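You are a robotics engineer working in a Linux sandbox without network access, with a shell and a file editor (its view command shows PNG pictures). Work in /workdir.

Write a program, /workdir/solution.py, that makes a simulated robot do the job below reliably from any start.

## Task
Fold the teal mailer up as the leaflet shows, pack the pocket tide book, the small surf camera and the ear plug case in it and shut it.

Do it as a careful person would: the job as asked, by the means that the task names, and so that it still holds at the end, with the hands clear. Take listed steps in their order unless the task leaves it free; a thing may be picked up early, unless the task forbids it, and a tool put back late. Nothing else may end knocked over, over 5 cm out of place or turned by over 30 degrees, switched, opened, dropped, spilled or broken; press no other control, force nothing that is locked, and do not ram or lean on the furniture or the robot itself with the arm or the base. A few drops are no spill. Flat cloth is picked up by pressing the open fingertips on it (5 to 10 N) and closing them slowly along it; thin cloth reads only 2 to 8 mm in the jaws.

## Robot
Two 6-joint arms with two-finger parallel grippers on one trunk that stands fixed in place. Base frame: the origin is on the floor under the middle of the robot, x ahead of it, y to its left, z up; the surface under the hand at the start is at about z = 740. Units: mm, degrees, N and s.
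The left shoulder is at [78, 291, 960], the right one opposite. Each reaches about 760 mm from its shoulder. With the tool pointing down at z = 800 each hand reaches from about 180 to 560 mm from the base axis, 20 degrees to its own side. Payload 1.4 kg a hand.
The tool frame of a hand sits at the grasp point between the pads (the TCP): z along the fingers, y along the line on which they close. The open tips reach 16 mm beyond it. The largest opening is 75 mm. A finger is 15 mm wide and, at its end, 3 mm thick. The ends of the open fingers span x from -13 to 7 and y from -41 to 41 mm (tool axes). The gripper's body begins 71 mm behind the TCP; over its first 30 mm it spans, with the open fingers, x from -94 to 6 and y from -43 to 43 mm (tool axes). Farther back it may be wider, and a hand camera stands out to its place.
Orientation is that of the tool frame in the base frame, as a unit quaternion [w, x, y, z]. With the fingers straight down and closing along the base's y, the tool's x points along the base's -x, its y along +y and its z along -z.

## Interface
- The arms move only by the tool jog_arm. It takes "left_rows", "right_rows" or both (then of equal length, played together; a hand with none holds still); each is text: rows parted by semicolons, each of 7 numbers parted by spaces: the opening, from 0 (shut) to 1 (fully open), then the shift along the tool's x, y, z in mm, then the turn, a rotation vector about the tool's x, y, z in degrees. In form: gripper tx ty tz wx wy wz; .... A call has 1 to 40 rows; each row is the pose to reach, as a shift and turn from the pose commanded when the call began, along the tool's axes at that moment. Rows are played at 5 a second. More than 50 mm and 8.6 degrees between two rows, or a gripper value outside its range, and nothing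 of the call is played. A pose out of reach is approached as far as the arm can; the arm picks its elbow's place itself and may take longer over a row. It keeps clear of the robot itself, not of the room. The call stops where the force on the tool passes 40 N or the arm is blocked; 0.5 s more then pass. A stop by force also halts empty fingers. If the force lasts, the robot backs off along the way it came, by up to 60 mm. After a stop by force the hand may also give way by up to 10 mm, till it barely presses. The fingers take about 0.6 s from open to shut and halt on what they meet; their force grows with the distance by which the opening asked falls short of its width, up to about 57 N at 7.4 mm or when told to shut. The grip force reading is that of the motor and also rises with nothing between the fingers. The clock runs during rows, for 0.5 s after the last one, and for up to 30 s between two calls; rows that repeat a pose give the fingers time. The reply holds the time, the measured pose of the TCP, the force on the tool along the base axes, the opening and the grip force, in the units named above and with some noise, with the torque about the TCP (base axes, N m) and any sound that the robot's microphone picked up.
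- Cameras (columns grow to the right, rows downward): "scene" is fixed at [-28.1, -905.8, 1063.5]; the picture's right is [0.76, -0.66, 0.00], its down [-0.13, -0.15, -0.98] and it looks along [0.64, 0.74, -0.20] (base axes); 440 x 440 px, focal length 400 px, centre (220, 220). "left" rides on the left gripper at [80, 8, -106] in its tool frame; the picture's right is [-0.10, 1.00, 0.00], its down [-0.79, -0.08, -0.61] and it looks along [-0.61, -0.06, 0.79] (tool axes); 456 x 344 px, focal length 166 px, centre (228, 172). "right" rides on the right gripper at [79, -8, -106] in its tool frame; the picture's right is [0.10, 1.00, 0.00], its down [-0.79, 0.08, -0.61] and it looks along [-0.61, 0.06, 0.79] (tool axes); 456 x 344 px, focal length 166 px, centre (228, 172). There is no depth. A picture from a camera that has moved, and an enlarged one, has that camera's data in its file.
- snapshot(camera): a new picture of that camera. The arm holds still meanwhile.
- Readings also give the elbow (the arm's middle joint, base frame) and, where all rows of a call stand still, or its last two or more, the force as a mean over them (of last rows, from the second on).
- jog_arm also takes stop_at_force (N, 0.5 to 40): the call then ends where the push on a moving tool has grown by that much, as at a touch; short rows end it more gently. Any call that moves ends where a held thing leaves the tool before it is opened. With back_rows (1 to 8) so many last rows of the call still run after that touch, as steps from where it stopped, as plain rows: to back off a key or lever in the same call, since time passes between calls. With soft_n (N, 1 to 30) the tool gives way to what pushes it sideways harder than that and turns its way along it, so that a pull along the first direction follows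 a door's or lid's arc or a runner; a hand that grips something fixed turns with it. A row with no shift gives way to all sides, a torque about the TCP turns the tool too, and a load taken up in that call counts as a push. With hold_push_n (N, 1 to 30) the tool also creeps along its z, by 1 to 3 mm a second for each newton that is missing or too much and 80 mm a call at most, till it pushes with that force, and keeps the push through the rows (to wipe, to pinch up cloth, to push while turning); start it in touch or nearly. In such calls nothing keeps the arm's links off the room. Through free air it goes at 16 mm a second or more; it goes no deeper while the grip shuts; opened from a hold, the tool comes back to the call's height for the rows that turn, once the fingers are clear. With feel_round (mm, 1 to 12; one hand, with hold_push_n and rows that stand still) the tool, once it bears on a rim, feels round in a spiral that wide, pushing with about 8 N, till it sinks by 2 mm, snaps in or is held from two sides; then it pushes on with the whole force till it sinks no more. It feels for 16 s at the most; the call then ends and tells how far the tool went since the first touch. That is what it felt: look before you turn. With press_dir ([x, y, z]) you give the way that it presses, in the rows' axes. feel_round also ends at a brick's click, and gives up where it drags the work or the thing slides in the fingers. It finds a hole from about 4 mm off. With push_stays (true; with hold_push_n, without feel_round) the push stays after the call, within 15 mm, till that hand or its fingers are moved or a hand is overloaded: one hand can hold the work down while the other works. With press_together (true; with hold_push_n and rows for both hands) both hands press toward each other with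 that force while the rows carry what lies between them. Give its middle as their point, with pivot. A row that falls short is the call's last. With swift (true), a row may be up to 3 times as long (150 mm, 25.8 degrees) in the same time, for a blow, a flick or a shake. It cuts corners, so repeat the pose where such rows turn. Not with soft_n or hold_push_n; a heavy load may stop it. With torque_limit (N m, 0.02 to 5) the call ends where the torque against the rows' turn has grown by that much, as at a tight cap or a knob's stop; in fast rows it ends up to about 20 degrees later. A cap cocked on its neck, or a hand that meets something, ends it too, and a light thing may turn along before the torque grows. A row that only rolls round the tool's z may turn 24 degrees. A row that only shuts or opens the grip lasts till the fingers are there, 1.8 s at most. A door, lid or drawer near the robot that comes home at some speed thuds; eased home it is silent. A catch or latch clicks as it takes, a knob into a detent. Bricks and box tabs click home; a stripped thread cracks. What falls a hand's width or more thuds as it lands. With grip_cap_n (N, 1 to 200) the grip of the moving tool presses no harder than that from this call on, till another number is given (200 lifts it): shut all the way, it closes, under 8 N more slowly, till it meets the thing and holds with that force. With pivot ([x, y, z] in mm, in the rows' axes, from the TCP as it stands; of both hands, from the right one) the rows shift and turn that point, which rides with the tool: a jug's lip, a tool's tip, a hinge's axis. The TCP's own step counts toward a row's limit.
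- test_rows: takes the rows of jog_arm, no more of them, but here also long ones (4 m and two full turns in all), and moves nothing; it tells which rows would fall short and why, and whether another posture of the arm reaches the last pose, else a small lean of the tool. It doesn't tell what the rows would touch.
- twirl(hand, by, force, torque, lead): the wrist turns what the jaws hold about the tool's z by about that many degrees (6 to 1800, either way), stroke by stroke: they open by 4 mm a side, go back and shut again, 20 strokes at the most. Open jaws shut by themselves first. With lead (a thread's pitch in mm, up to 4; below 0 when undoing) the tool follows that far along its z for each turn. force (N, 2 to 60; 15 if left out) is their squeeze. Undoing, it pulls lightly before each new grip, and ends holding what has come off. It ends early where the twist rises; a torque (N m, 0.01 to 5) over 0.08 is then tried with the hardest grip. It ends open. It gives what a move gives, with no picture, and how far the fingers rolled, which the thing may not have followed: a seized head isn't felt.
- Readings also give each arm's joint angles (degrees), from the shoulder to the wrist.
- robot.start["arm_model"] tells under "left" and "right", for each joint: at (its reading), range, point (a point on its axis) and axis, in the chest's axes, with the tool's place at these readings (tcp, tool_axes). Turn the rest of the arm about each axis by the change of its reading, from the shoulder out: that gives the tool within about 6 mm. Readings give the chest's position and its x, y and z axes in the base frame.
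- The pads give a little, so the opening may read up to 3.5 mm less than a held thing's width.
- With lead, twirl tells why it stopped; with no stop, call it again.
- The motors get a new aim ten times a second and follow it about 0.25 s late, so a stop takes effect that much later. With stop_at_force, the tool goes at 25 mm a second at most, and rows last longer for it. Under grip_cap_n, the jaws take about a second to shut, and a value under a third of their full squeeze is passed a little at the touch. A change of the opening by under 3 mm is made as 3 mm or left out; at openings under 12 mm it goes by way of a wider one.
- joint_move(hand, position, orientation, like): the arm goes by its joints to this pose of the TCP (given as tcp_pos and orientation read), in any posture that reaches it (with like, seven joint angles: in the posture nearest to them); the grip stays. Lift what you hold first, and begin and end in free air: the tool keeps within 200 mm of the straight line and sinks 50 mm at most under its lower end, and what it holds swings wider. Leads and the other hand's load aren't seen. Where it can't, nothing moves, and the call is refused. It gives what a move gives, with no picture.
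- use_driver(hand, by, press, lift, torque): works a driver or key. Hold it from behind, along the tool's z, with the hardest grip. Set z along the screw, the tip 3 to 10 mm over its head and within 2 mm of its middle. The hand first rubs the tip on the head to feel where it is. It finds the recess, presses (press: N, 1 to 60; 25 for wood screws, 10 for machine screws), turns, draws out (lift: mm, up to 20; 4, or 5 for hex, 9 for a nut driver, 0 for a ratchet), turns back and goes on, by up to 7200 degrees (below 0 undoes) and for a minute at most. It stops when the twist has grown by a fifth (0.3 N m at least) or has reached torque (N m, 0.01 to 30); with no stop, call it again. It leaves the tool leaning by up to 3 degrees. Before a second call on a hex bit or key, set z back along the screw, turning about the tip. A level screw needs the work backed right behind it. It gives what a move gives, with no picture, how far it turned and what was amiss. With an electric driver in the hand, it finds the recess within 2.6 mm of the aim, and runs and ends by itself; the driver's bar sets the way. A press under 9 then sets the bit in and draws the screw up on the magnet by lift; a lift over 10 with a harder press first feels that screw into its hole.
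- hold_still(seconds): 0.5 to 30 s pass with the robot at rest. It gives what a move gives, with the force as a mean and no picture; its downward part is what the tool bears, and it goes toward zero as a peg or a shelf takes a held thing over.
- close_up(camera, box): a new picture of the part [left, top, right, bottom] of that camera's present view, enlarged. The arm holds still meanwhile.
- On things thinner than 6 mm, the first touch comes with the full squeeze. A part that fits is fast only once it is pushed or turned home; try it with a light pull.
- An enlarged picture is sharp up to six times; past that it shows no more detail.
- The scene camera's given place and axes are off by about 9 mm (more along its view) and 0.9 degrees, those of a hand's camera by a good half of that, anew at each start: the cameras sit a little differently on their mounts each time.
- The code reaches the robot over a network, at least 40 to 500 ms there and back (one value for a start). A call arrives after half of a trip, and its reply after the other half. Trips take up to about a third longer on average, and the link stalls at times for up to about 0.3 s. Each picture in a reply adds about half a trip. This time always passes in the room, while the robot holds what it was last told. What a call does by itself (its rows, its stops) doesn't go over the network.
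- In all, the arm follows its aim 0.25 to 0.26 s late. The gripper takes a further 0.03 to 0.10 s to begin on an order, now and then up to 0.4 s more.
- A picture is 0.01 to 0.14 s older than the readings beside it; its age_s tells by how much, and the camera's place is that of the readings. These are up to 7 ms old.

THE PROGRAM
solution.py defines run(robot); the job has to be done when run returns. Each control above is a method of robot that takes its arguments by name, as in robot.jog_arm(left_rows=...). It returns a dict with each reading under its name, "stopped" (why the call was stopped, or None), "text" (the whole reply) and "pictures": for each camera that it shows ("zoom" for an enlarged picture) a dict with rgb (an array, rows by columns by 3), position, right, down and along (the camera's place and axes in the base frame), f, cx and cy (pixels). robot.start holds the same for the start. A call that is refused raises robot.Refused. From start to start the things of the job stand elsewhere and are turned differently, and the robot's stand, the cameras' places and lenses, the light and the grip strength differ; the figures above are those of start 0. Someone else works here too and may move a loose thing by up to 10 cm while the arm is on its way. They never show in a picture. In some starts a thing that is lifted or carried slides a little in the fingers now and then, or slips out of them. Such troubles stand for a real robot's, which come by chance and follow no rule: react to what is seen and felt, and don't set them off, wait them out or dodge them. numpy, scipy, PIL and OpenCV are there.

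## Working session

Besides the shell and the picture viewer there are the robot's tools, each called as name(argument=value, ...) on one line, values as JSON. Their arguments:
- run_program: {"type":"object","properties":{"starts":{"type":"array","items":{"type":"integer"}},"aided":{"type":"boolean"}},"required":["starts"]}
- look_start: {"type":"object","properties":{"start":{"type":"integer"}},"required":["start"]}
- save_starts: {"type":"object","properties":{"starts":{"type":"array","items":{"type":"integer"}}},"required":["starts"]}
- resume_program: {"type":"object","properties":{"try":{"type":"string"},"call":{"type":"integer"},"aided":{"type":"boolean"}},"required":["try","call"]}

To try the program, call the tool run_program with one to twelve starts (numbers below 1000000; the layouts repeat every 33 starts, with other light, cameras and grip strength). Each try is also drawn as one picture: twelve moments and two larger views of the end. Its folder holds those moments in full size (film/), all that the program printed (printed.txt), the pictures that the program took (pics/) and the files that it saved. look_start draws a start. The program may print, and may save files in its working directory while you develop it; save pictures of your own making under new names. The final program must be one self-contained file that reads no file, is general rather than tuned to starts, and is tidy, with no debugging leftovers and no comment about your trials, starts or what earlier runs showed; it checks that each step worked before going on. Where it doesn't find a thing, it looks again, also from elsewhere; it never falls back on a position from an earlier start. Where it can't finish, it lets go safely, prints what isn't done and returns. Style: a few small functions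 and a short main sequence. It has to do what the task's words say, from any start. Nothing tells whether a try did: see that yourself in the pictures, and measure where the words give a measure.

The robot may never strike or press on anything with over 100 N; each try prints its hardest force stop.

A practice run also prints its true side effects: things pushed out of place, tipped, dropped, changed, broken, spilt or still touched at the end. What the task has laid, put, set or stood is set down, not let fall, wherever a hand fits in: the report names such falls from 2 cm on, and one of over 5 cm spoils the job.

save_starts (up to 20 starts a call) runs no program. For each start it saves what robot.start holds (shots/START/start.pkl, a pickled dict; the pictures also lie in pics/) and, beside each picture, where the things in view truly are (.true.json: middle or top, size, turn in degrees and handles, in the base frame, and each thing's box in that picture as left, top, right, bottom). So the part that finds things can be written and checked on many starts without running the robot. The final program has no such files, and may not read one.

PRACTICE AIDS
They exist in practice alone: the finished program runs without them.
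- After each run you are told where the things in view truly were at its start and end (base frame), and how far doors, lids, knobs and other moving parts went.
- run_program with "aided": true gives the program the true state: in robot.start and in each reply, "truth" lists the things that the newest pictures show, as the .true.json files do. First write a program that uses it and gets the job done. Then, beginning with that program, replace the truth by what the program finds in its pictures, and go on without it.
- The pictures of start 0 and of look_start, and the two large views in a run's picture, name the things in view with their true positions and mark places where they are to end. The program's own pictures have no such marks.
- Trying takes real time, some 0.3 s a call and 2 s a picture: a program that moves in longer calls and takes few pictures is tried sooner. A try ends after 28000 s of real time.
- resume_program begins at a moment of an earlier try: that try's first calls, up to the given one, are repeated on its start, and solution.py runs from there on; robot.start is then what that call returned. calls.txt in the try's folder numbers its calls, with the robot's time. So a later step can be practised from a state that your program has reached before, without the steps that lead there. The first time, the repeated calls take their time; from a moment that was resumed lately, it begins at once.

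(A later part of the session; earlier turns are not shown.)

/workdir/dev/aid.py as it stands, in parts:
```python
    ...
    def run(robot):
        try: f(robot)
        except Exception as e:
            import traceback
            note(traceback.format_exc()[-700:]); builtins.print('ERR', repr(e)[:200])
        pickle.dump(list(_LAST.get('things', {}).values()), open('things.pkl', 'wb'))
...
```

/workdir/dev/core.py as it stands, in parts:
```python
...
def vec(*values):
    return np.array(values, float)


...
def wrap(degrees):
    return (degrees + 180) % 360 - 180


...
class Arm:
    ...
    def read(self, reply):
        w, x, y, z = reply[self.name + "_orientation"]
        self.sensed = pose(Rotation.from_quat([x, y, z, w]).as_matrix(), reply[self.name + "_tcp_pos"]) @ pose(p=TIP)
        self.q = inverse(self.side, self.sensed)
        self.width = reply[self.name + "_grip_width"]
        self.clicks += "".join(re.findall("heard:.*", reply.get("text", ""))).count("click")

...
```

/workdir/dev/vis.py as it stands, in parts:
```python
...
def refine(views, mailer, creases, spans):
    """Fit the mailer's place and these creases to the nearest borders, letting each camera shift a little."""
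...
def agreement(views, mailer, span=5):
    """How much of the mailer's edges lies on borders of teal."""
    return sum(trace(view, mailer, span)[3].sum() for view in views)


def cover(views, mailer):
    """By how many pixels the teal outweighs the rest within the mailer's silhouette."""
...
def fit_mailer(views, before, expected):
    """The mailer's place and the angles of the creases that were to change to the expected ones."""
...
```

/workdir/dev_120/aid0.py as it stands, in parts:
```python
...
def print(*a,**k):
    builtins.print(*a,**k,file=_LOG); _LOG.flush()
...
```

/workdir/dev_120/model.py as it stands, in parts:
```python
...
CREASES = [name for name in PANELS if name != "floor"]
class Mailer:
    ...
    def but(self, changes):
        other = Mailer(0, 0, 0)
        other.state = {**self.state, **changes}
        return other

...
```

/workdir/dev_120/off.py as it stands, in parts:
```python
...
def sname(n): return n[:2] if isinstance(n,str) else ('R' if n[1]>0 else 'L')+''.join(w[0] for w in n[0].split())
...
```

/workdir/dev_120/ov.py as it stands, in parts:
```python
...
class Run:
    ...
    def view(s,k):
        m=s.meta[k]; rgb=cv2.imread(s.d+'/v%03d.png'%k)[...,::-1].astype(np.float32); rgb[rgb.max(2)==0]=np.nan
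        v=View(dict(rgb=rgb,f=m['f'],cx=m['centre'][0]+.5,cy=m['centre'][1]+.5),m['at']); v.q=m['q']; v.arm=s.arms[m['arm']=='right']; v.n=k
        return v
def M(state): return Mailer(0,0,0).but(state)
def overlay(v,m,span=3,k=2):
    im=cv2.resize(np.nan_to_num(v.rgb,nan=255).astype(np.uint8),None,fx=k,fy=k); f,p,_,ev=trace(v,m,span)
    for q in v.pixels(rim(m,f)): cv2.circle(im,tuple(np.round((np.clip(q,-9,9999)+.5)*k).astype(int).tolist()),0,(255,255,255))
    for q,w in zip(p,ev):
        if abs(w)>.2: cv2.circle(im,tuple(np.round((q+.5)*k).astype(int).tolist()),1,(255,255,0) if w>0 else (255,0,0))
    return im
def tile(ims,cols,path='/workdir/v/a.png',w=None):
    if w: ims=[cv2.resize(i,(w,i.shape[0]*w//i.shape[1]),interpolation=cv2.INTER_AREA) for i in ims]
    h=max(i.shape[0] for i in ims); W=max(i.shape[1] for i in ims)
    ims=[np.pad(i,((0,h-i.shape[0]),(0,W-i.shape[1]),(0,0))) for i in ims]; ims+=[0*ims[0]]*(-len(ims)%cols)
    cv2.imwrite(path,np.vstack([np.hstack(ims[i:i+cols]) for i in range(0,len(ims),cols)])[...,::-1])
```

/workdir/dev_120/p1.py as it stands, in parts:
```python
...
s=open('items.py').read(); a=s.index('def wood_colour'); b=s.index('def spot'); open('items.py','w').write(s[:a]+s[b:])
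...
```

```bash
cd /workdir; for d in runs/131_*; do echo "== $d: $(grep -c '^stroke' $d/log.txt) strokes"; grep "TROUBLE\|AGAIN" $d/log.txt | cut -c1-130; grep "in box" $d/log.txt | tail -3 | tr '\n' ' '; echo; done
```

```text
== runs/131_start200: 3 strokes
AGAIN folding the lid's right wing
  in box [  8.7 -41.9  11. ] -1.0 0   in box [24.5 28.4 12. ] -59.0 0   in box [-20.4  24.6  15. ] 89.0 0 
== runs/131_start202: 3 strokes
AGAIN raising the front wall
  in box [  4.5 -42.8  11. ] 177.0 0   in box [23.9 30.7 12. ] -127.0 0   in box [-24.6  23.6  15. ] 81.0 0 
== runs/131_start204: 3 strokes
  in box [  1.1 -44.   11. ] -4.0 0   in box [22.3 24.6 12. ] 5.0 0   in box [-23.8  24.4  15. ] -94.0 0 
== runs/131_start205: 4 strokes
AGAIN folding the left ears
AGAIN packing the camera
  in box [  9.7 -40.8  11. ] -180.0 0   in box [26.5 27.5 12. ] -134.0 0   in box [-25.4  23.6  15. ] -91.0 0 
== runs/131_start207: 3 strokes
TROUBLE facing the book was not between the jaws
AGAIN packing the book
  in box [  4.1 -43.8  11. ] 177.0 0   in box [20.3 24.5 12. ] 125.0 0   in box [-22.6  22.5  15. ] -95.0 0 
== runs/131_start208: 2 strokes
TROUBLE bring_blank stopped in row 17 (left hand): the force on the tool passed its limit at 40 N (the readings are from after the
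AGAIN placing the blank
  in box [ -1.1 -41.2  11. ] -5.0 0   in box [17.3 25.3 12. ] -80.0 0   in box [-27.7  23.1  23. ] 88.0 26 
== runs/131_start209: 4 strokes
AGAIN raising the front wall
  in box [  6.7 -42.9  11. ] 0.0 0   in box [24.5 28.4 12. ] -12.0 0   in box [-18.4  22.7  15. ] -91.0 0 
== runs/131_start210: 3 strokes
AGAIN folding the lid's right wing
  in box [  7.2 -42.7  11. ] -180.0 0   in box [20.6 27.1 12. ] -32.0 0   in box [-23.2  21.8  15. ] -93.0 0 
== runs/131_start212: 2 strokes
TROUBLE set_aside the camera was not between the jaws
AGAIN setting the camera aside
  in box [  4.  -38.8  11. ] 177.0 0   in box [25.7 25.4 12. ] -62.0 0   in box [-17.4  26.1  15. ] 88.0 0 
== runs/131_start213: 2 strokes
AGAIN raising the front wall
AGAIN raising the front wall
AGAIN raising the front wall
  in box [ 12.4 -35.2  11. ] 1.0 0   in box [22.5 28.6 12. ] 4.0 0   in box [-25.6  21.5  15. ] -88.0 0 
== runs/131_start214: 5 strokes
  in box [  2.6 -44.   11. ] 175.0 0   in box [25.1 28.8 12. ] -67.0 0   in box [-20.2  20.   15. ] -97.0 0 
== runs/131_start215: 2 strokes
  in box [  6.3 -41.1  11. ] 3.0 0   in box [22.5 29.6 12. ] 131.0 0   in box [-21.5  26.4  15. ] -90.0 0 
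```

```bash
cd /workdir; for s in 213 202 209; do echo == $s; awk '/^.stage 5 /{on=1} /^.stage 8 /{on=0} on' runs/131_start$s/log.txt | grep " see\|OK\|AGAIN"; done; awk '/^.stage 7 /{on=1} /^.stage 8 /{on=0} on' runs/131_start213/log.txt | grep -v "38[0-9].* 97[0-9]\." | cut -c1-150 | head -52
```

```text
== 213
 see (410 69 -5) err(0 -3 0) fr21/20
OK loosening the front wall t406
 see (410 70 -4) err(3 -0 0) ba90/90
OK raising the back wall t491
 see (410 105 2) err(0 8 -0) fr82/76 ba80/84
AGAIN raising the front wall
 see (409 126 3) err(1 12 -0) fr87/71 ba77/81
AGAIN raising the front wall
 see (409 142 6) err(0 17 3) fr88/72 ba75/80
AGAIN raising the front wall
 see (411 163 11) err(-3 5 0) fr89/85 ba74/76
OK raising the front wall t775
== 202
 see (481 49 9) err(-1 -0 -1) fr21/20
OK loosening the front wall t489
 see (480 47 9) err(-1 -1 -0) ba86/87
OK raising the back wall t579
 see (467 87 19) err(-3 0 -0) fr44/44 ba79/79
AGAIN raising the front wall
 see (459 113 24) err(-2 -5 0) fr84/88 ba78/78
OK raising the front wall t729
== 209
 see (412 77 -6) err(-0 -2 -0) fr21/22
OK loosening the front wall t499
 see (413 76 -5) err(1 -1 -0) ba89/89
OK raising the back wall t585
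 see (413 107 -0) err(1 3 -0) fr84/80 ba82/83
AGAIN raising the front wall
 see (415 124 4) err(0 1 -1) fr87/85 ba79/80
OK raising the front wall t728
.stage 7 491.0
.t496 l[311.9 245.1 994.7] e[-0.6 -0.8 -0.3] F[ 1. -0.  2.] w0
.t500 l[364.8  85.1 800.9] e[-3.4  3.6 -3.1] F[-3.  1.  0.] w0
.t501 l[365.2  89.2 751.4] e[-3.3  1.7 -2.6] F[-3.  2.  2.] w0 ba83
.t504 l[360.6  88.4 743. ] e[-8.   0.9 -1. ] F[-2.  3. 18.] w0
  touch left -13.0 1.4
.t508 r[ 432.5 -102.2  810.9] e[-0.5 -0.7  0.9] F[-3. -1.  0.] w0 H[-3.  2. 18.]
.t510 r[434.7 -65.8 748.6] e[-0.4 -0.6  0.2] F[-2. -1.  1.] w0 H[-2.  3. 18.]
.t512 r[437.9 -37.5 752.1] e[ 1.2 -1.1 -0.2] F[-2. -2. -0.] w0 H[-3.  3. 18.] fr18
.t515 r[444.7  22.2 790.3] e[ 4.6 -0.9 -0.3] F[-2. -5.  2.] w0 H[-2.  2. 19.] M(431 75 0 t0) fr92 ba82
.t518 r[440.6  50.1 772.9] e[-1.5 -8.6 -5.8] F[-3. -8.  6.] w0 H[-2.  4. 20.] fr136 Rfe-3 Lfe-3
.t520 r[441.   50.  771.3] e[-1.1 -8.7 -7.4] F[-3. -6.  8.] w0 H[-2.  3. 18.] Rfe-5 Lfe-5
.t524 l[322.9  63.9 860.6] e[ 0.7 -1.2  0.6] F[ 1.  0. -2.] w0 H[-2. -4.  6.] M(429 84 1 t0) Rfe-2 Lfe-2
.t525 r[441.3  64.3 768.2] e[-1.2 -1.4  2.5] F[-3. -5.  9.] w0 M(431 92 1 t0) fr138 Rfe-4 Lfe-4
.t536 r[441.3  64.7 768. ] e[-1.2 -1.   2.3] F[-2. -5.  9.] w0
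.t540 r[433.4 -71.  824.5] e[-1.4 -0.7 -1.7] F[ 2.  0. -2.] w0 M(429 106 3 t0) fr82 Rfe-1 Lfe-1
.t543 r[ 271.  -378.1  975.9] e[1.  1.9 0.9] F[1. 0. 1.] w0
.t546 l[310.6 245.7 995.7] e[-1.8 -0.2  0.7] F[ 2. -0. -1.] w0
.t550 l[ 359.4  108.5 1009.5] e[1.7 1.6 1.5] F[-3.  2. -2.] w0
.t557 r[ 356.8   37.5 1005.8] e[-0.9  4.5 -2.2] F[-3. -2. -2.] w0
 see (410 105 2) err(0 8 -0) fr82/76 ba80/84
AGAIN raising the front wall
.t567 l[293.  278.8 994.4] e[-1.1 -0.2 -0.6] F[2. 1. 1.] w0
.t570 l[358.9 124.5 798.8] e[-6.4  3.9 -5.2] F[-2.  0.  0.] w0
.t572 l[362.7 127.6 752. ] e[-2.3  1.  -2. ] F[-0. -1.  2.] w0 ba78
.t575 l[356.8 127.7 743.1] e[-8.3  1.1 -0.9] F[-2.  2. 17.] w0 ba76
  touch left -13.0 1.4
.t579 r[448.8 -54.8 812.3] e[1.6 0.5 2.3] F[-3. -1.  1.] w0 H[-2.  1. 18.]
.t581 r[445.3 -19.2 748.5] e[-0.5 -0.2  0.1] F[-3. -1.  1.] w0 H[-2.  1. 17.]
.t583 r[445.9  11.7 752.7] e[1.2 1.9 0.5] F[-2. -0.  1.] w0 H[-3.  1. 18.]
.t586 r[442.   78.4 797.7] e[-0.3  9.1  7.1] F[-4. -4.  2.] w0 H[-2.  3. 17.] fr117
.t589 r[441.6 100.3 782.3] e[ 0.6 -4.7  3.6] F[-3. -7.  6.] w0 H[-1.  2. 16.] M(430 108 3 t0) fr141 Rfe-12 Lfe-12
.t590 r[441.9 100.4 780.3] e[ 0.9 -4.6  1.7] F[ 0. -4.  8.] w0 H[-1.  2. 17.] Rfe-14 Lfe-14
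.t594 l[321.6  99.5 860.5] e[ 0.5 -0.5  0.5] F[ 0. -0. -2.] w0 H[-1. -5.  8.] M(430 110 3 t0) fr143
.t596 r[442.6 115.7 777.6] e[ 1.9  3.7 14.9] F[-3. -5. 10.] w0 M(430 122 3 t0) Rfe-17 Lfe-17
.t607 r[442.6 116.1 777.2] e[ 1.9  4.1 14.5] F[-2. -4. 10.] w0 fr145 Rfe-20 Lfe-20
.t611 r[444.3 -25.7 821.8] e[-1.7 -1.5 -4.5] F[ 3.  1. -2.] w0 M(428 127 4 t0) fr87 Rfe-8 Lfe-8
.t614 r[ 268.  -377.2  974.3] e[-2.   2.8 -0.7] F[2. 0. 1.] w0
.t617 l[292.1 279.9 995.5] e[-2.1  0.8  0.5] F[ 0. -0.  1.] w0
.t621 l[ 356.3  152.2 1009.5] e[0.7 1.8 1.5] F[-2.  1. -2.] w0
.t628 r[ 352.9   80.8 1014.5] e[-2.7  4.4  6.5] F[-3. -4. -2.] w0
 see (409 126 3) err(1 12 -0) fr87/71 ba77/81
AGAIN raising the front wall
.t638 l[290.6 300.8 995.3] e[-1.  -0.8  0.3] F[1. 1. 2.] w0
.t642 l[361.6 146.8 799.4] e[-3.8  2.5 -4.6] F[-0. -1.  1.] w0
.t643 l[362.6 151.8 751.6] e[-2.5  1.4 -2.4] F[ 0. -1.  2.] w0
.t646 l[357.1 150.3 743. ] e[-7.9 -0.1 -1. ] F[-2.  1. 18.] w0 ba74
  touch left -13.0 1.3
.t650 r[448.2 -30.  807.8] e[-1.9  0.3 -2.2] F[-4. -1. -0.] w0 H[-2.  3. 20.]
.t652 r[447.    6.2 747.4] e[-1.1  0.2 -1. ] F[-3. -1.  2.] w0 H[-3.  2. 19.]
.t654 r[448.7  36.5 755.1] e[2.2 1.7 2.8] F[-2. -1.  1.] w0 H[-2.  1. 19.]
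.t657 r[441.6 103.5 798.1] e[-1.7  9.2  7.4] F[-5. -4.  2.] w0 H[-3.  2. 18.] fr119
```

```bash
cd /workdir; for d in runs/131_* runs/120_* runs/115_*; do echo -n "${d#runs/} "; awk '/^.stage 7 /{on=1} /^.stage 8 /{on=0} on' $d/log.txt | grep -o " fr[0-9]*/[0-9]*\| fr1[0-9][0-9]\b" | tr -d '\n' | sed 's/fr//g'; echo; done
```

```text
131_start200  102 140 142 143 85/84
131_start202  44/44 139 140 84/88
131_start204  137 139 83/84
131_start205  138 140 84/83
131_start207  139 142 85/83
131_start208  139 141 84/83
131_start209  139 142 84/80 116 142 144 146 87/85
131_start210  139 140 84/83
131_start212  139 140 84/83
131_start213  136 138 82/76 117 141 143 145 87/71 119 144 146 148 88/72 125 146 148 89/85
131_start214  137 140 83/82
131_start215  138 140 142 85/83
120_start44  139 141 85/83
120_start45  138 140 84/82
120_start47  139 141 84/83
120_start48  137 140 84/82
120_start50  138 140 141 84/84
120_start51  100 140 84/82
120_start76  138 140 84/82
120_start82  101 138 140 142 84/83
115_start104  139 141 85/84
115_start35  100 139 142 85/83
115_start37  41/42 138 142 85/85
115_start39  139 142 85/83
115_start40  100 139 141 84/83
115_start42  103 139 141 84/82
115_start62  139 140 84/84
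115_start63  137 140 84/83
```

```bash
cd /workdir/dev; cat vis.py; cat ov.py; sed -n 1,76p off.py
```

```text
# ---------------------------------------------------------------- seeing

WHOLE, UPPER = (0, 0, 456, 344), (114, 0, 342, 172)     # parts of a hand camera's view; the upper is free of the hand


def camera_pose(picture):
    return pose(np.array([picture["right"], picture["down"], picture["along"]]).T, picture["position"])


class View:
    """A picture and the place from which it was taken."""

    def __init__(self, picture, at):
        self.rgb = np.array(picture["rgb"], np.float32)
        self.f, self.centre, self.at = picture["f"], vec(picture["cx"], picture["cy"]) - 0.5, at

    def pixels(self, points, at=None):
        local = apply(inv(self.at if at is None else at), points)
        return self.centre + self.f * local[..., :2] / np.maximum(local[..., 2:], 1e-3)

    def colours(self, pixels):
        """Colours at a 2-D array of pixels; NaN outside of the picture and on the hand."""
        pixels = np.clip(pixels, -9, 9999).astype(np.float32)
        return cv2.remap(self.rgb, pixels[..., 0], pixels[..., 1], cv2.INTER_LINEAR, borderValue=(np.nan,) * 3)

    def on_plane(self, pixel, z):
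        ray = self.at[:3, :3] @ vec(*(pixel - self.centre) / self.f, 1)
        return self.at[:3, 3] + ray * (z - self.at[2, 3]) / ray[2]


def look(arm, part=WHOLE):
    """What a hand's camera sees, with the hand itself blanked out."""
    if part == WHOLE:
        reply = arm.robot.snapshot(camera=arm.name)
    else:
        reply = arm.robot.close_up(camera=arm.name, box=list(part))
    picture = reply["pictures"][arm.name if part == WHOLE else "zoom"]
    q = inverse(arm.side, camera_pose(picture) @ inv(arm.stated))
    view = View(picture, arm.camera(q))
    view.arm, view.q = arm, q
    finger = vec((8, -3, 3), (-6, -3, 3), (8, 6, 3), (-6, 6, 3), (10, -3, -78), (-95, -3, -78), (10, 28, -78), (10, 20, -50))
    palm = [(x, y, -75) for x, y in ((12, -64), (12, 64), (-400, -300), (-400, 300))]
    for shape in (palm, *[(finger + Y * arm.width / 2) * (1, side, 1) for side in (1, -1)]):
        cv2.fillConvexPoly(view.rgb, cv2.convexHull(view.pixels(shape, arm.lens).astype(np.int32)), (np.nan,) * 3)
    return view if keep(view, reply) else view


def tealness(rgb):
    return (rgb[..., 1] - rgb[..., 0]) / (rgb[..., 1] + rgb[..., 0] + 20)


def sight_fingers(arm, zooms):
    """Set the camera's place on the hand by where the ends of the open fingers show in enlarged pictures."""
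    view = View(zooms[0], arm.stated)
    light = cv2.GaussianBlur(np.max([np.asarray(zoom["rgb"], np.float32).max(2) for zoom in zooms], 0), (0, 0), 1)
    labels = cv2.connectedComponents((light < 0.6 * np.percentile(light, 5) + 0.4 * np.median(light)).astype(np.uint8))[1]
    ends, found = vec((4.5, -38.4, 0), (4.5, 38.4, 0)), []
    for half in np.array_split(labels[-1], 2):
        rows, columns = np.nonzero(labels == np.bincount(half[half > 0], minlength=1).argmax())
        found.append((columns[rows <= rows.min() + 1].mean(), rows.min()))
    fit = least_squares(lambda shift: (view.pixels(ends + shift) - found).ravel(), np.zeros(3))
    note("sight", fit.x, fit.fun)
    if np.linalg.norm(fit.x) > 26 or np.abs(fit.fun).max() > 5:
        raise Trouble(f"the {arm.name} camera does not show its fingers")
    arm.lens = pose(p=-fit.x) @ arm.stated


def depth(eye, points, mailer):
    """How far behind each point the line of sight through it first meets the mailer."""
    first = np.full(len(points), np.inf)
    for name, T in mailer.poses().items():
        shape, start, ends = PANELS[name][3], apply(inv(T), eye), apply(inv(T), points)
        share = (BOARD / 2 * (1 + np.sign(start[2])) - start[2]) / (ends[:, 2] - start[2] + 1e-9)
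        at = start[:2] + share[:, None] * (ends[:, :2] - start[:2])
        sides = np.roll(shape, -1, 0)[:, :2] - shape[:, :2]
        cross = sides[:, 0] * (at[:, None, 1] - shape[:, 1]) - sides[:, 1] * (at[:, None, 0] - shape[:, 0])
        first = np.where((share > 0) & (np.all(cross >= 0, 1) | np.all(cross <= 0, 1)), np.minimum(first, share), first)
    return (first - 1) * np.linalg.norm(points - eye, axis=1)


def trace(view, mailer, span):
    """Match the panels' edges to borders of teal at most span pixels off.

    For each rim point: its place on the face in view, the border's pixel and normal, and the evidence (-1 to 1)."""
    eye = view.at[:3, 3]
    points, above = rim(mailer, np.array([RIM, RIM + Z]))
    face = RIM + np.sign(np.sum((above - points) * (eye - points), 1))[:, None] * Z * BOARD / 2
    pixels, along, within = view.pixels(rim(mailer, np.array([face, face + np.cross(RIM_OUT, Z), face - 4 * RIM_OUT])))
    normals = (along - pixels)[:, ::-1] * (1, -1)
    normals *= (np.sign(np.sum(normals * (pixels - within), 1)) / (np.linalg.norm(normals, axis=1) + 1e-9))[:, None]
    width = max(int(span * 0.7), 4)
    steps = np.arange(-2 * span - width, 2 * span + width) / 2 + 0.25
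    colours = view.colours(pixels[:, None] + steps[:, None] * normals[:, None])
    either_side = np.concatenate(rim(mailer, np.array([face - RIM_OUT, face + 5 * RIM_OUT])))
    before, beyond = depth(eye, either_side, mailer).reshape(2, -1)
    seen = ~np.isnan(colours).any((1, 2)) & (before > -3) & (beyond > 8)
    means = np.lib.stride_tricks.sliding_window_view(np.nan_to_num(colours), width, 1).mean(-1)
    inner, outer = means[:, :-width], means[:, width:]
    offsets = np.arange(-2 * span, 2 * span + 1) / 2
    drop = np.clip((tealness(inner) - tealness(outer) - 0.08) / 0.1, 0, 1) * (tealness(inner) > 0.08)
    step = np.maximum((inner - outer) @ vec(-1, 1, 0), 0) * drop
    best = (step * (1 - 0.7 * (offsets / span) ** 2)).argmax(1)
    peak = np.maximum(step - 0.7 * step[np.arange(len(best)), best, None], 0)
    peak = peak * (np.abs(offsets - offsets[best, None]) <= width / 2)
    offset = peak @ offsets / (peak.sum(1) + 1e-9)
    evidence = drop[np.arange(len(best)), best] * (1 - (offset / span) ** 2) - (tealness(inner).max(1) < 0.08)
    return face, pixels + offset[:, None] * normals, normals, evidence * seen


def misses(view, mailer, traced, at):
    """By how many pixels the edges miss the borders that they were matched to."""
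    face, found, normals, evidence = traced
    return np.sum((view.pixels(rim(mailer, face), at) - found) * normals, 1)[evidence > 0.2]


def place_camera(view, mailer):
    """Find where the camera truly is by the mailer's edges; tell whether they then fit well."""
    for span in (24, 14, 8, 5, 3):
        traced = trace(view, mailer, span)
        if np.sum(traced[3] > 0.2) < 60:
            return False
        fit = least_squares(lambda x: misses(view, mailer, traced, view.at @ small(x)), np.zeros(6),
                            loss="cauchy", f_scale=span / 6)
        view.at = view.at @ small(fit.x)
    return np.mean(np.abs(fit.fun) < 1) > 0.55 and np.sum(traced[3] < -0.5) < 0.15 * len(fit.fun)


def refine(views, mailer, creases, spans):
    """Fit the mailer's place and these creases to the nearest borders, letting each camera shift a little."""
    names, told = ["x", "y", "yaw", *creases], [view.at for view in views]
    start = np.r_[[mailer[name] for name in names], np.zeros(6 * len(views))]
    spread, x = np.r_[[15] * len(names), [2, 2, 2, 0.3, 0.3, 0.3] * len(views)], 0 * start

    def settle(x):
        for view, at, by in zip(views, told, x[len(names):].reshape(-1, 6)):
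            view.at = at @ small(by)
        return mailer.but(dict(zip(names, start + x)))

    def misfit(x):
        moved = settle(x)
        miss = np.concatenate([misses(view, moved, traced, view.at) for view, traced in zip(views, traces)])
        return np.r_[x / spread, np.arctan(miss / 2) * 0.6]

    for span in spans:
        traces = [trace(view, settle(x), span) for view in views]
        x = least_squares(misfit, x, x_scale=spread, max_nfev=10).x
    return settle(x)


def agreement(views, mailer, span=5):
    """How much of the mailer's edges lies on borders of teal."""
    return sum(trace(view, mailer, span)[3].sum() for view in views)


def cover(views, mailer):
    """By how many pixels the teal outweighs the rest within the mailer's silhouette."""
    shapes, total = mailer.shapes().values(), 0
    for view in views:
        mask = np.zeros(view.teal.shape, np.uint8)
        for shape in shapes:
            cv2.fillConvexPoly(mask, (np.clip(view.pixels(shape), -3000, 3000) * 8).astype(np.int32), 1, shift=4)
        total += 4 * view.teal[mask > 0].sum()
    return total


def climb(views, mailer, names, steps):
    """Change these of the mailer's measures, by ever smaller steps, while its silhouette fits better."""
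    best = cover(views, mailer)
    for step in steps:
        before = -np.inf
        while best > before + 50:
            before = best
            for name in names:
                for change in vec(step, -step) * (1 if name in ("x", "y") else 0.5):
                    moved = mailer.but({name: mailer[name] + change})
                    score = cover(views, moved)
                    if score > best + 15:
                        best, mailer = score, moved
                        break
    return mailer


def scan(views, mailer, name):
    """The angle of a crease, over its whole range, that fits best."""
    choices = [mailer.but({name: angle}) for angle in range(-20, 130 if "ear" in name[0] or name[0] == "wing" else 101, 3)]
    return max(choices, key=lambda m: cover(views, m) / 40 + agreement(views, m) - abs(m[name] - mailer[name]) / 50)


def fit_mailer(views, before, expected):
    """The mailer's place and the angles of the creases that were to change to the expected ones."""
    place, creases = ["x", "y", "yaw"], list(expected)
    for view in views:
        view.teal = np.nan_to_num(np.clip((tealness(view.rgb[::2, ::2]) - 0.06) / 0.06, -1, 1))
    starts, fits = [before.but(expected)] + [before] * bool(creases), []
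    if not any(starts[0][name] for name in CREASES):
        starts.append(find_blank(views) or before)
    for start in starts:
        mailer = climb(views, start, place, (32, 16, 8))
        for name in creases:
            choices = [mailer.but({name: angle}) for angle in (mailer[name], *range(0, 91, 15))]
            mailer = max(choices, key=lambda m: cover(views, m) // 500)
        fits.append(climb(views, mailer, place + creases, (8, 4, 2)))
    mailer = max(fits, key=lambda m: cover(views, m) + 300 * (m is fits[0]))
    own = [climb([view], mailer, place[:2], (4, 2, 1)) for view in views]
    mailer = mailer.but({name: np.mean([each[name] for each in own]) for name in place[:2]})
    for view, each in zip(views, own):
        view.at = mailer.frame @ inv(each.frame) @ view.at
    mailer = refine(views, mailer, [], (6,))
    for name in creases:
        mailer = scan(views, mailer, name)
    return refine(views, mailer, creases, (6, 4))


def table_map(views, feature, z, step):
    """Mean of a colour feature over the views, on a grid at height z: rows along x from 100, columns along y from -700."""
    grid = np.stack(np.meshgrid(np.arange(100, 850, step), np.arange(-700, 900, step), [z], indexing="ij"), -1)[:, :, 0]
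    colours = np.array([view.colours(view.pixels(grid)) for view in views])
    seen = ~np.isnan(colours[..., 0])
    return (np.sum(feature(np.nan_to_num(colours)) * seen, 0) / (seen.sum(0) + 0.1)).astype(np.float32)


def find_blank(views, step=5):
    """The flat blank's place: where its shape best covers what is teal."""
    teal = table_map(views, lambda rgb: np.clip((tealness(rgb) - 0.06) / 0.08, -1, 1), TABLE + BOARD, step)
    teal, best = np.pad(teal, 64), (-np.inf,)
    for yaw in range(-180, 180, 4):
        stencil = np.zeros((129, 129), np.uint8)
        for shape in Mailer(0, 0, yaw).shapes().values():
            cv2.fillConvexPoly(stencil, np.round(shape[:, 1::-1] / step + 64).astype(np.int32), 1)
        stencil = 2.0 * stencil - cv2.dilate(stencil, np.ones((9, 9)))
        _, score, _, (column, row) = cv2.minMaxLoc(cv2.matchTemplate(teal, stencil.astype(np.float32), cv2.TM_CCORR))
        best = max(best, (score / np.abs(stencil).sum(), 100 + row * step, column * step - 700, yaw))
    return Mailer(*best[1:]) if best[0] > 0.25 else None


def calibrate(arms, views, mailer):
    """Fit both arms' errors and the blank's place to views whose cameras were placed by the blank."""
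    spread = vec(*[3] * 6, 3, 3, 3, 0.7, 0.7, 0.7, 0.5, 0.5, 0.5, 3, 3, 4)

    def misfit(x):
        blank, both = on_table(*x[:3]) @ inv(mailer.frame), x[3:].reshape(2, -1)
        rest = list(both / spread)
        for view in views:
            errors = both[arms.index(view.arm)]
            miss = inv(blank @ view.at @ inv(pose(turn(errors[12:15])) @ view.arm.lens)) @ view.arm.true_pose(view.q, errors)
            rest += [miss[:3, 3] / 1.2, turn_of(miss[:3, :3]) / 0.4]
        return np.concatenate(rest)

    start = np.r_[mailer["x"], mailer["y"], mailer["yaw"], arms[0].errors, arms[1].errors]
    fit = least_squares(misfit, start, loss="soft_l1", f_scale=1.5)
    for arm, errors in zip(arms, fit.x[3:].reshape(2, -1)):
        arm.errors = errors
        arm.aim = arm.at
    note("calibration", len(views), fit.x[3:21], fit.x[21:], fit.fun[36:].reshape(-1, 6).std(0) * [1.2, 1.2, 1.2, .4, .4, .4])
    return Mailer(*fit.x[:3])
"""offline views from a run"""
from off import *
import off, pickle, json, glob, os
def keep(*a): pass
off.keep=keep
def rundir(n): return sorted(glob.glob('/workdir/runs/%03d_*'%int(n)))[0] if str(n).isdigit() else '/workdir/runs/'+n
class Run:
    def __init__(s,n):
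        s.d=rundir(n); s.meta,s.records=pickle.load(open(s.d+'/data.pkl','rb'))
        s.arms=fake()
        if os.path.exists(s.d+'/stage01.pkl'):
            st=pickle.load(open(s.d+'/stage01.pkl','rb')); s.st=st
            for a,c in zip(s.arms,st['cal']): a.errors,a.lens=np.r_[c[0],0,0,0][:18],c[1]
    def view(s,k):
        m=s.meta[k]; rgb=cv2.imread(s.d+'/v%03d.png'%k)[...,::-1].astype(np.float32); rgb[rgb.max(2)==0]=np.nan
        v=View(dict(rgb=rgb,f=m['f'],cx=m['centre'][0]+.5,cy=m['centre'][1]+.5),m['at']); v.q=m['q']; v.arm=s.arms[m['arm']=='right']; v.n=k
        return v
def M(state): return Mailer(0,0,0).but(state)
def overlay(v,m,span=3,k=2):
    im=cv2.resize(np.nan_to_num(v.rgb,nan=255).astype(np.uint8),None,fx=k,fy=k); f,p,_,ev=trace(v,m,span)
    for q in v.pixels(rim(m,f)): cv2.circle(im,tuple(np.round((np.clip(q,-9,9999)+.5)*k).astype(int).tolist()),0,(255,255,255))
    for q,w in zip(p,ev):
        if abs(w)>.2: cv2.circle(im,tuple(np.round((q+.5)*k).astype(int).tolist()),1,(255,255,0) if w>0 else (255,0,0))
    return im
def tile(ims,cols,path='/workdir/v/a.png',w=None):
    if w: ims=[cv2.resize(i,(w,i.shape[0]*w//i.shape[1]),interpolation=cv2.INTER_AREA) for i in ims]
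    h=max(i.shape[0] for i in ims); W=max(i.shape[1] for i in ims)
    ims=[np.pad(i,((0,h-i.shape[0]),(0,W-i.shape[1]),(0,0))) for i in ims]; ims+=[0*ims[0]]*(-len(ims)%cols)
    cv2.imwrite(path,np.vstack([np.hstack(ims[i:i+cols]) for i in range(0,len(ims),cols)])[...,::-1])
"""offline helpers: fake arms, clearance of hand vs mailer, drawing"""
import sys
src=''.join(open('/workdir/dev/'+f).read() for f in ('core.py','model.py','vis.py','survey.py','fold.py','slide.py','items.py','lid.py'))
exec(src)
np.set_printoptions(precision=1, suppress=True, linewidth=200)
def note(*a): pass
def watch(*a): pass
class FakeRobot:
    start={s+k:v for s,y in (('left',150),('right',-150)) for k,v in (('_orientation',[0,0,1,0]),('_tcp_pos',[300,y,950]),('_grip_width',75))}
def fake(): return both_arms(FakeRobot())
def hand_parts(opening):
    parts=[]
    prof=[(0,-5,2.5),(30,-32,8),(45,-46,14),(60,-68,20),(78,-92,26)]
    for s in (1,-1):
        for (z0,x0,t0),(z1,x1,t1) in zip(prof,prof[1:]):
            parts.append(np.array([(x,s*(opening/2+y),-z) for z,xx,t in ((z0,x0,t0),(z1,x1,t1)) for x in (4.5,xx) for y in (0,min(t,max(43-opening/2,5+t/3)))]))
    parts.append(np.array([(x,y,-z) for z in (80,190) for x in (4,-96) for y in (-43,43)],float))
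    parts.append(np.array([(x,y,-z) for z in (105,150) for x in (4,100) for y in (-25,25)],float))
    return parts
def cloud(opening):
    out=[];lab=[]
    for i,p in enumerate(hand_parts(opening)):
        n=9 if i<8 else 15
        g=np.linspace(0,1,n); a,b,c=[v.ravel()[:,None] for v in np.meshgrid(g,g,g,indexing='ij')]
        keep=((a%1==0)|(b%1==0)|(c%1==0)).ravel()
        P=p.reshape(2,2,2,3); q=0
        for u in (0,1):
            for v in (0,1):
                for w in (0,1): q=q+P[u,v,w]*(a if u else 1-a)*(b if v else 1-b)*(c if w else 1-c)
        out.append(q[keep])
    return np.concatenate(out)
def dist_poly(P,shape):
    s=shape[:,:2]; e=np.roll(s,-1,0)-s; d=P[:,None,:2]-s
    cr=e[:,0]*d[...,1]-e[:,1]*d[...,0]; ins=np.all(cr>=0,1)|np.all(cr<=0,1)
    t=np.clip((d*e).sum(-1)/(e*e).sum(-1),0,1); dd=np.linalg.norm(d-t[...,None]*e,axis=-1).min(1)
    return np.hypot(np.where(ins,0,dd),P[:,2]-1.4)-1.4
def sname(n): return n[:2] if isinstance(n,str) else ('R' if n[1]>0 else 'L')+''.join(w[0] for w in n[0].split())
def clear(T,opening,m,lim=12,skip=8):
    C=cloud(opening); C=C[C[:,2]<-skip]; P=apply(T,C); out=[]
    for name,A in m.poses().items():
        d=dist_poly(apply(inv(A),P),PANELS[name][3]); i=d.argmin()
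        if d[i]<lim: out.append('%s%.0f@%.0f'%(sname(name),d[i],-C[i,2]))
    z=P[:,2].min()-TABLE
    if z<lim: out.append('table%.0f'%z)
    return ' '.join(out)
def draw(path,scenes,scale=0.9):
    rows=[]
    for m,hands in scenes:
        c=m.frame[:3,3]+(0,0,80); ims=[]
        for ax in (np.array([[0,-1,0],[-1,0,0]]),np.array([[0,-1,0],[0,0,-1]]),np.array([[1,0,0],[0,0,-1]])):
            im=np.full((400,500,3),255,np.uint8); f=lambda p:np.round(((p-c)@ax.T)*scale+(250,230 if ax[1,2] else 200)).astype(np.int32)
            for s in m.shapes().values(): cv2.polylines(im,[f(s)],True,(140,140,0),1,cv2.LINE_AA)
            for T,o in hands:
                for p in hand_parts(o): cv2.polylines(im,[cv2.convexHull(f(apply(T,p)))],True,(0,0,200),1,cv2.LINE_AA)
            ims.append(im)
        rows.append(np.hstack(ims))
    cv2.imwrite(path,np.vstack(rows))
class Dry:
    """records way points instead of moving"""
    def __init__(self): self.start=FakeRobot.start; self.log=[]
    def hold_still(self,**k): return {}
def dry():
    rob=Dry(); arms=both_arms(rob)
    def plan(self,way,speed):
        for p in way:
            T,o,f=(tuple(p)+(None,None))[:3] if isinstance(p,tuple) else (p,None,None)
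            self.opening=self.opening if o is None else o; T=self.within(T); self.aim=T; self.q=self.joints(T); rob.log.append((self,T,self.opening))
        return []
    Arm.plan=plan; Arm.jump=lambda self,T: plan(self,[T],0)
    globals()['play']=lambda *a,**k: {}; globals()['look']=lambda *a: None
    return rob,arms
def report(rob,m,skip=(),lim=8):
    for arm,T,o in rob.log:
        c=' '.join(w for w in clear(T,o,m,lim).split() if not any(w.startswith(k) and not w[len(k)].isalpha() for k in skip))
        if c or not arm.reaches(T): print(arm.name[0],(T[:3,3]-m.frame[:3,3]).round(),o,c,'' if arm.reaches(T) else 'UNREACH')
    rob.log.clear()
```

```bash
cd /workdir/dev; cat > t40.py <<'P'
from ov import *
r=Run('131_start213')
recs=[x for x in r.records if x['kind']=='mailer' and 'front' in x['creases'] and 'back' in x['creases']][:4]
ims=[]
for x in recs[1:3]:
    vs=[r.view(k) for k in x['views']]
    for v,t in zip(vs,x['told']): v.at=t
    fit=fit_mailer(vs,M(x['before']),x['coming'])
    T=M(x['true'])
    print({k:(round(fit[k]),round(T[k]),round(M(x['before'])[k])) for k in ('x','y','yaw','front','back','lid',('front ear',1),('back ear',1),('back ear',-1))})
    print(cover(vs,fit),agreement(vs,fit))
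    ims+=[overlay(v,fit) for v in vs]
    for v,t in zip(vs,x['told']): v.at=t
    print('true',cover(vs,T),agreement(vs,T)); f2=refine(vs,T,['front','back'],(6,4)); print(cover(vs,f2),agreement(vs,f2),f2['y'],f2['front'],f2['back'])
tile(ims,2,w=700)
P
python3 t40.py
```

```text
{'x': (411, 409, 411), 'y': (138, 126, 113), 'yaw': (3, 3, 2), 'front': (71, 87, 76), 'back': (81, 77, 84), 'lid': (0, 0, 0), ('front ear', 1): (0, -8, 0), ('back ear', 1): (-15, -22, -15), ('back ear', -1): (-15, -22, -15)}
128068.16 111.1824934566734
true 129843.67 144.70068701015282
134846.45 299.4444404421881 126.07081841381567 84.70539658973762 76.94049746511251
{'x': (409, 409, 411), 'y': (159, 142, 138), 'yaw': (9, 6, 3), 'front': (72, 88, 71), 'back': (80, 75, 81), 'lid': (0, 0, 0), ('front ear', 1): (0, -12, 0), ('back ear', 1): (-15, -20, -15), ('back ear', -1): (-15, -21, -15)}
133598.12 87.52639071959915
true 133183.84 147.54193143602035
139493.28 336.6700753155223 143.36572114151446 86.11328970190719 75.13052119353738
```

View /workdir/v/a.png

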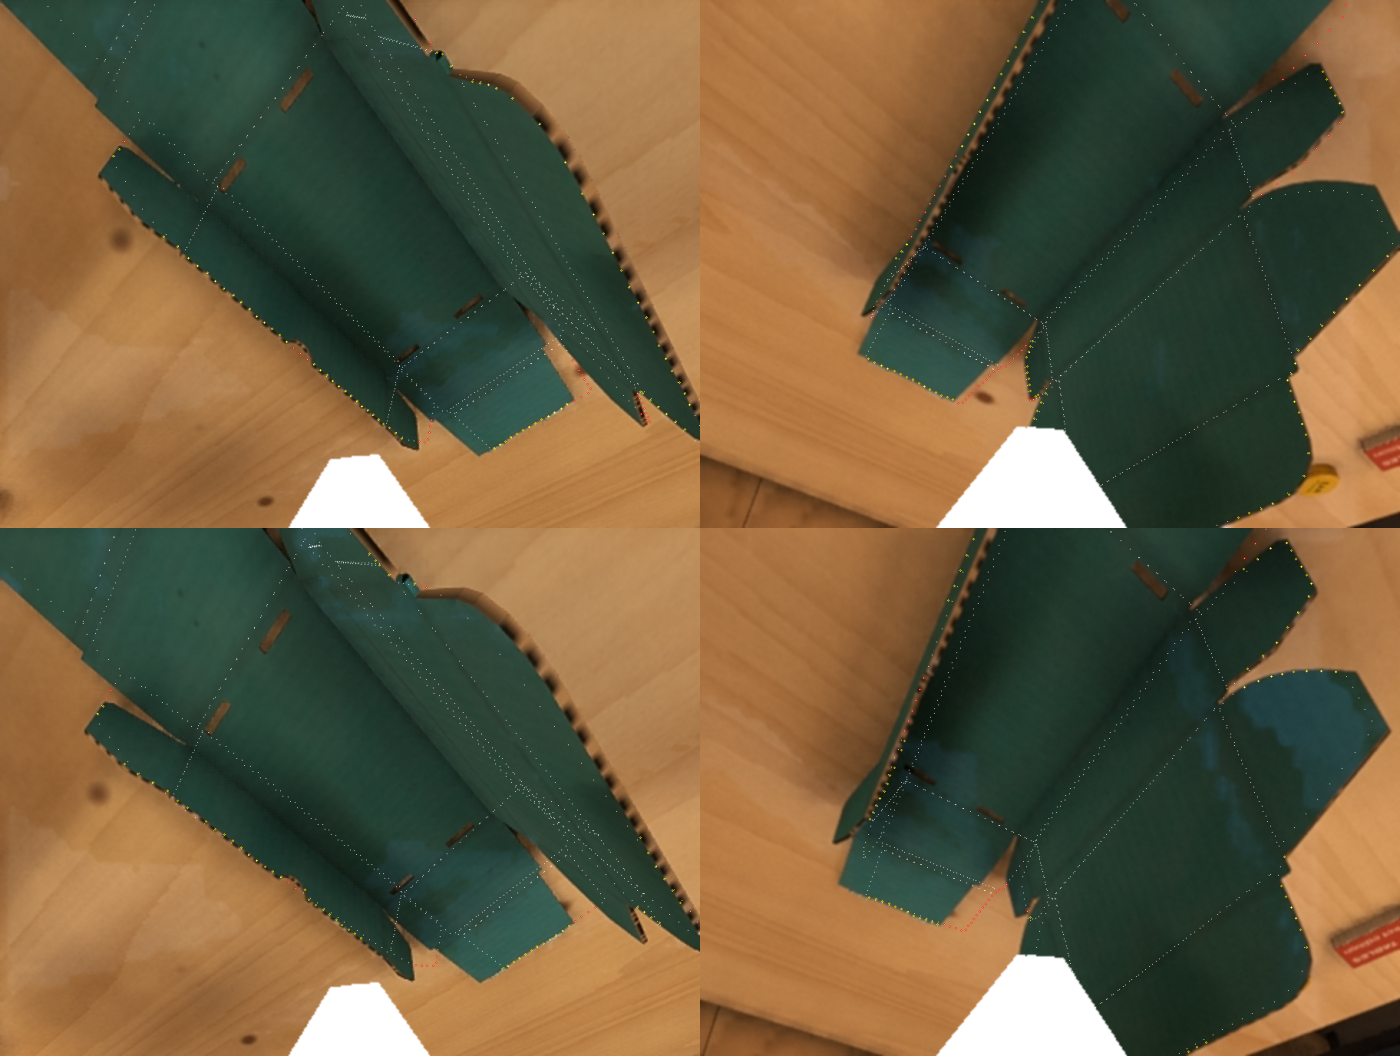

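```bash
cd /workdir/dev; nproc; cat > t41.py <<'P'
"""benchmark of fit_mailer on recorded views: python3 t41.py tag run..."""
from ov import *
import time, multiprocessing as mp
cv2.setNumThreads(1)
def one(d):
    r=Run(d); out=[]
    for i,x in enumerate(r.records):
        if x['kind']!='mailer' or not x['true']: continue
        vs=[r.view(k) for k in x['views']]
        for v,t in zip(vs,x['told']): v.at=t
        t0=time.process_time(); fit=fit_mailer(vs,M(x['before']),x['coming']); dt=time.process_time()-t0
        T=M(x['true'])
        out.append(dict(run=d,i=i,dt=dt,creases=x['creases'],fit=fit.state,true=T.state,cover=cover(vs,fit),agree=agreement(vs,fit)))
    return out
if __name__=='__main__':
    ds=[os.path.basename(d) for n in sys.argv[2:] for d in sorted(glob.glob('/workdir/runs/%s_*'%n)) if os.path.exists(d+'/data.pkl')]
    with mp.Pool(os.cpu_count()) as p: res=sum(p.map(one,ds,1),[])
    pickle.dump(res,open('/tmp/fit_%s.pkl'%sys.argv[1],'wb')); print(len(res),np.mean([x['dt'] for x in res]),max(x['dt'] for x in res))
P
time OMP_NUM_THREADS=1 python3 t41.py base 131 128
```

```text
2
288 2.5584263151458333 9.718856787
real	7m37.332s
user	12m30.923s
sys	0m0.841s
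```

```bash
cd /workdir/dev; cat > t42.py <<'P'
from off import *
import pickle
def load(tag): return {(x['run'],x['i']):x for x in pickle.load(open('/tmp/fit_%s.pkl'%tag,'rb'))}
def err(x): return vec(x['fit']['x']-x['true']['x'],x['fit']['y']-x['true']['y'],wrap(x['fit']['yaw']-x['true']['yaw']))
def line(x): return '%s %s c%.0f a%.0f'%(err(x),' '.join('%s%.0f/%.0f'%(sname(n),x['true'][n],x['fit'][n]) for n in x['creases']),x['cover'],x['agree'])
A=load(sys.argv[1]); B=load(sys.argv[2]) if len(sys.argv)>2 else None
if B: A={k:A[k] for k in B if k in A}
for R in (A,B):
    if R: E=np.array([err(x) for x in R.values()]); print(len(E),'mean',E.mean(0),'std',E.std(0).round(2).tolist(),'dt %.1f'%np.mean([x['dt'] for x in R.values()]))
for k,x in A.items():
    if B is None:
        if np.abs(err(x)*(1,1,2)).max()>4.5: print(k,line(x))
    elif np.abs((err(x)-err(B[k]))*(1,1,2)).max()>2 or any(abs(x['fit'][n]-B[k]['fit'][n])>4 for n in x['creases']): print(k,line(x),'\n      ->',line(B[k]))
P
python3 t42.py base
```

```text
288 mean [ 0.7 -0.7 -0.2] std [1.57, 1.98, 0.43] dt 2.6
('131_start202', 10) [-1.7 -4.7  0. ] fr84/88 ba78/78 c118561 a153
('131_start207', 9) [ 4.7 -2.8 -1. ]  c138564 a277
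('131_start210', 10) [ 5.2 -3.8 -1. ]  c142599 a259
('131_start210', 26) [ 1.4 -4.5 -0.6] li-1/-2 tu84/83 Lw93/92 c49193 a353
('131_start213', 8) [ 0.5  8.2 -0.2] fr82/76 ba80/84 c128633 a154
('131_start213', 9) [ 1.5 11.6 -0.3] fr87/71 ba77/81 c128068 a111
('131_start213', 10) [ 0.4 17.   2.6] fr88/72 ba75/80 c133598 a88
('131_start213', 11) [-3.3  4.8  0.1] fr89/85 ba74/76 c135597 a167
('131_start213', 12) [ 6.9 -1.7 -0.5]  c146534 a324
('131_start214', 9) [ 2.2 -5.2  0.8] ba87/86 c128809 a267
('128_start58', 11) [-1.3 -4.8  0.2] ba94/94 c123834 a271
```

```bash
cd /workdir/dev; python3 - <<'P'
s=open('t41.py').read()
s=s.replace("or not x['true']: continue","or not x['true'] or not eval(os.environ.get('SEL','1')): continue")
open('t41.py','w').write(s)
P
export SEL="x['creases'] in (['front','back'],['back'])" OMP_NUM_THREADS=1; python3 t41.py base2 131 120 115 111; python3 t42.py base2
python3 - <<'P'
s=open('vis.py').read()
a='''    if not any(starts[0][name] for name in CREASES):
'''
b='''    if "back" in creases:       # the tall lid's slant is easily taken for a shift
        starts += [starts[0].but({"back": expected["back"] + by}) for by in (-10, -5, 5)]
'''
assert a in s
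open('vis.py','w').write(s.replace(a,b+a))
P
python3 t41.py new2 131 120 115 111; python3 t42.py base2 new2
```

```text
79 1.9305807631012664 2.523153509
79 mean [ 0.1  0.4 -0.1] std [1.41, 3.3, 0.48] dt 1.9
('131_start202', 10) [-1.7 -4.7  0. ] fr84/88 ba78/78 c118561 a153
('131_start213', 8) [ 0.5  8.2 -0.2] fr82/76 ba80/84 c128633 a154
('131_start213', 9) [ 1.5 11.6 -0.3] fr87/71 ba77/81 c128068 a111
('131_start213', 10) [ 0.4 17.   2.6] fr88/72 ba75/80 c133598 a88
('131_start213', 11) [-3.3  4.8  0.1] fr89/85 ba74/76 c135597 a167
('131_start214', 9) [ 2.2 -5.2  0.8] ba87/86 c128809 a267
('120_start45', 7) [ 3.  -4.6 -0.7] ba92/92 c121019 a259
('111_start67', 9) [-0.4  8.   0.3] fr84/75 ba80/84 c111588 a140
('111_start71', 8) [-3.   6.5  0.2] fr84/80 ba82/85 c118276 a156
79 2.293377699493672 2.958533109000001
79 mean [ 0.1  0.4 -0.1] std [1.41, 3.3, 0.48] dt 1.9
79 mean [ 0.3 -0.3 -0.2] std [1.34, 2.24, 0.38] dt 2.3
('131_start200', 9) [-0.7  2.3  0.3] fr85/84 ba82/83 c120143 a282 
      -> [-1.5 -1.3  0.4] fr85/86 ba82/82 c120880 a285
('131_start209', 10) [ 0.8  3.  -0.1] fr84/80 ba82/83 c118995 a228 
      -> [ 1.  -0.4 -0.3] fr84/83 ba82/82 c121018 a298
('131_start209', 11) [ 0.4  1.  -1. ] fr87/85 ba79/80 c121524 a273 
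      -> [ 1.1 -1.4 -0.9] fr87/85 ba79/79 c121853 a276
('131_start210', 9) [ 0.6 -1.3 -0.2] fr84/83 ba84/84 c111619 a267 
      -> [ 2.2  0.9 -0.3] fr84/82 ba84/86 c109350 a198
('131_start213', 8) [ 0.5  8.2 -0.2] fr82/76 ba80/84 c128633 a154 
      -> [ 3.2  6.3 -0.4] fr82/82 ba80/81 c130186 a213
('131_start213', 9) [ 1.5 11.6 -0.3] fr87/71 ba77/81 c128068 a111 
      -> [ 1.8  2.2 -0.2] fr87/86 ba77/77 c134004 a231
('131_start213', 10) [ 0.4 17.   2.6] fr88/72 ba75/80 c133598 a88 
      -> [-1.3  9.1 -0.4] fr88/82 ba75/78 c137678 a173
('131_start213', 11) [-3.3  4.8  0.1] fr89/85 ba74/76 c135597 a167 
      -> [-1.2  3.5 -0.2] fr89/86 ba74/75 c136016 a192
('120_start82', 17) [-1.3 -0.   0.2] fr84/83 ba80/81 c116118 a309 
      -> [-0.6 -2.1  0.3] fr84/83 ba80/80 c115919 a311
('115_start40', 7) [-0.9  3.1 -0.1] fr84/83 ba82/82 c116747 a324 
      -> [ 0.8 -0.8 -0.1] fr84/84 ba82/81 c116329 a328
('115_start63', 9) [-2.   1.5 -0.3] fr84/83 ba82/82 c119168 a190 
      -> [-1.6  5.8 -0.2] fr84/82 ba82/83 c119809 a176
('111_start67', 9) [-0.4  8.   0.3] fr84/75 ba80/84 c111588 a140 
      -> [ 0.4 -1.7 -0.5] fr84/83 ba80/81 c114145 a303
('111_start71', 8) [-3.   6.5  0.2] fr84/80 ba82/85 c118276 a156 
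      -> [-0.9  2.2 -0.6] fr84/83 ba82/81 c116547 a104
```

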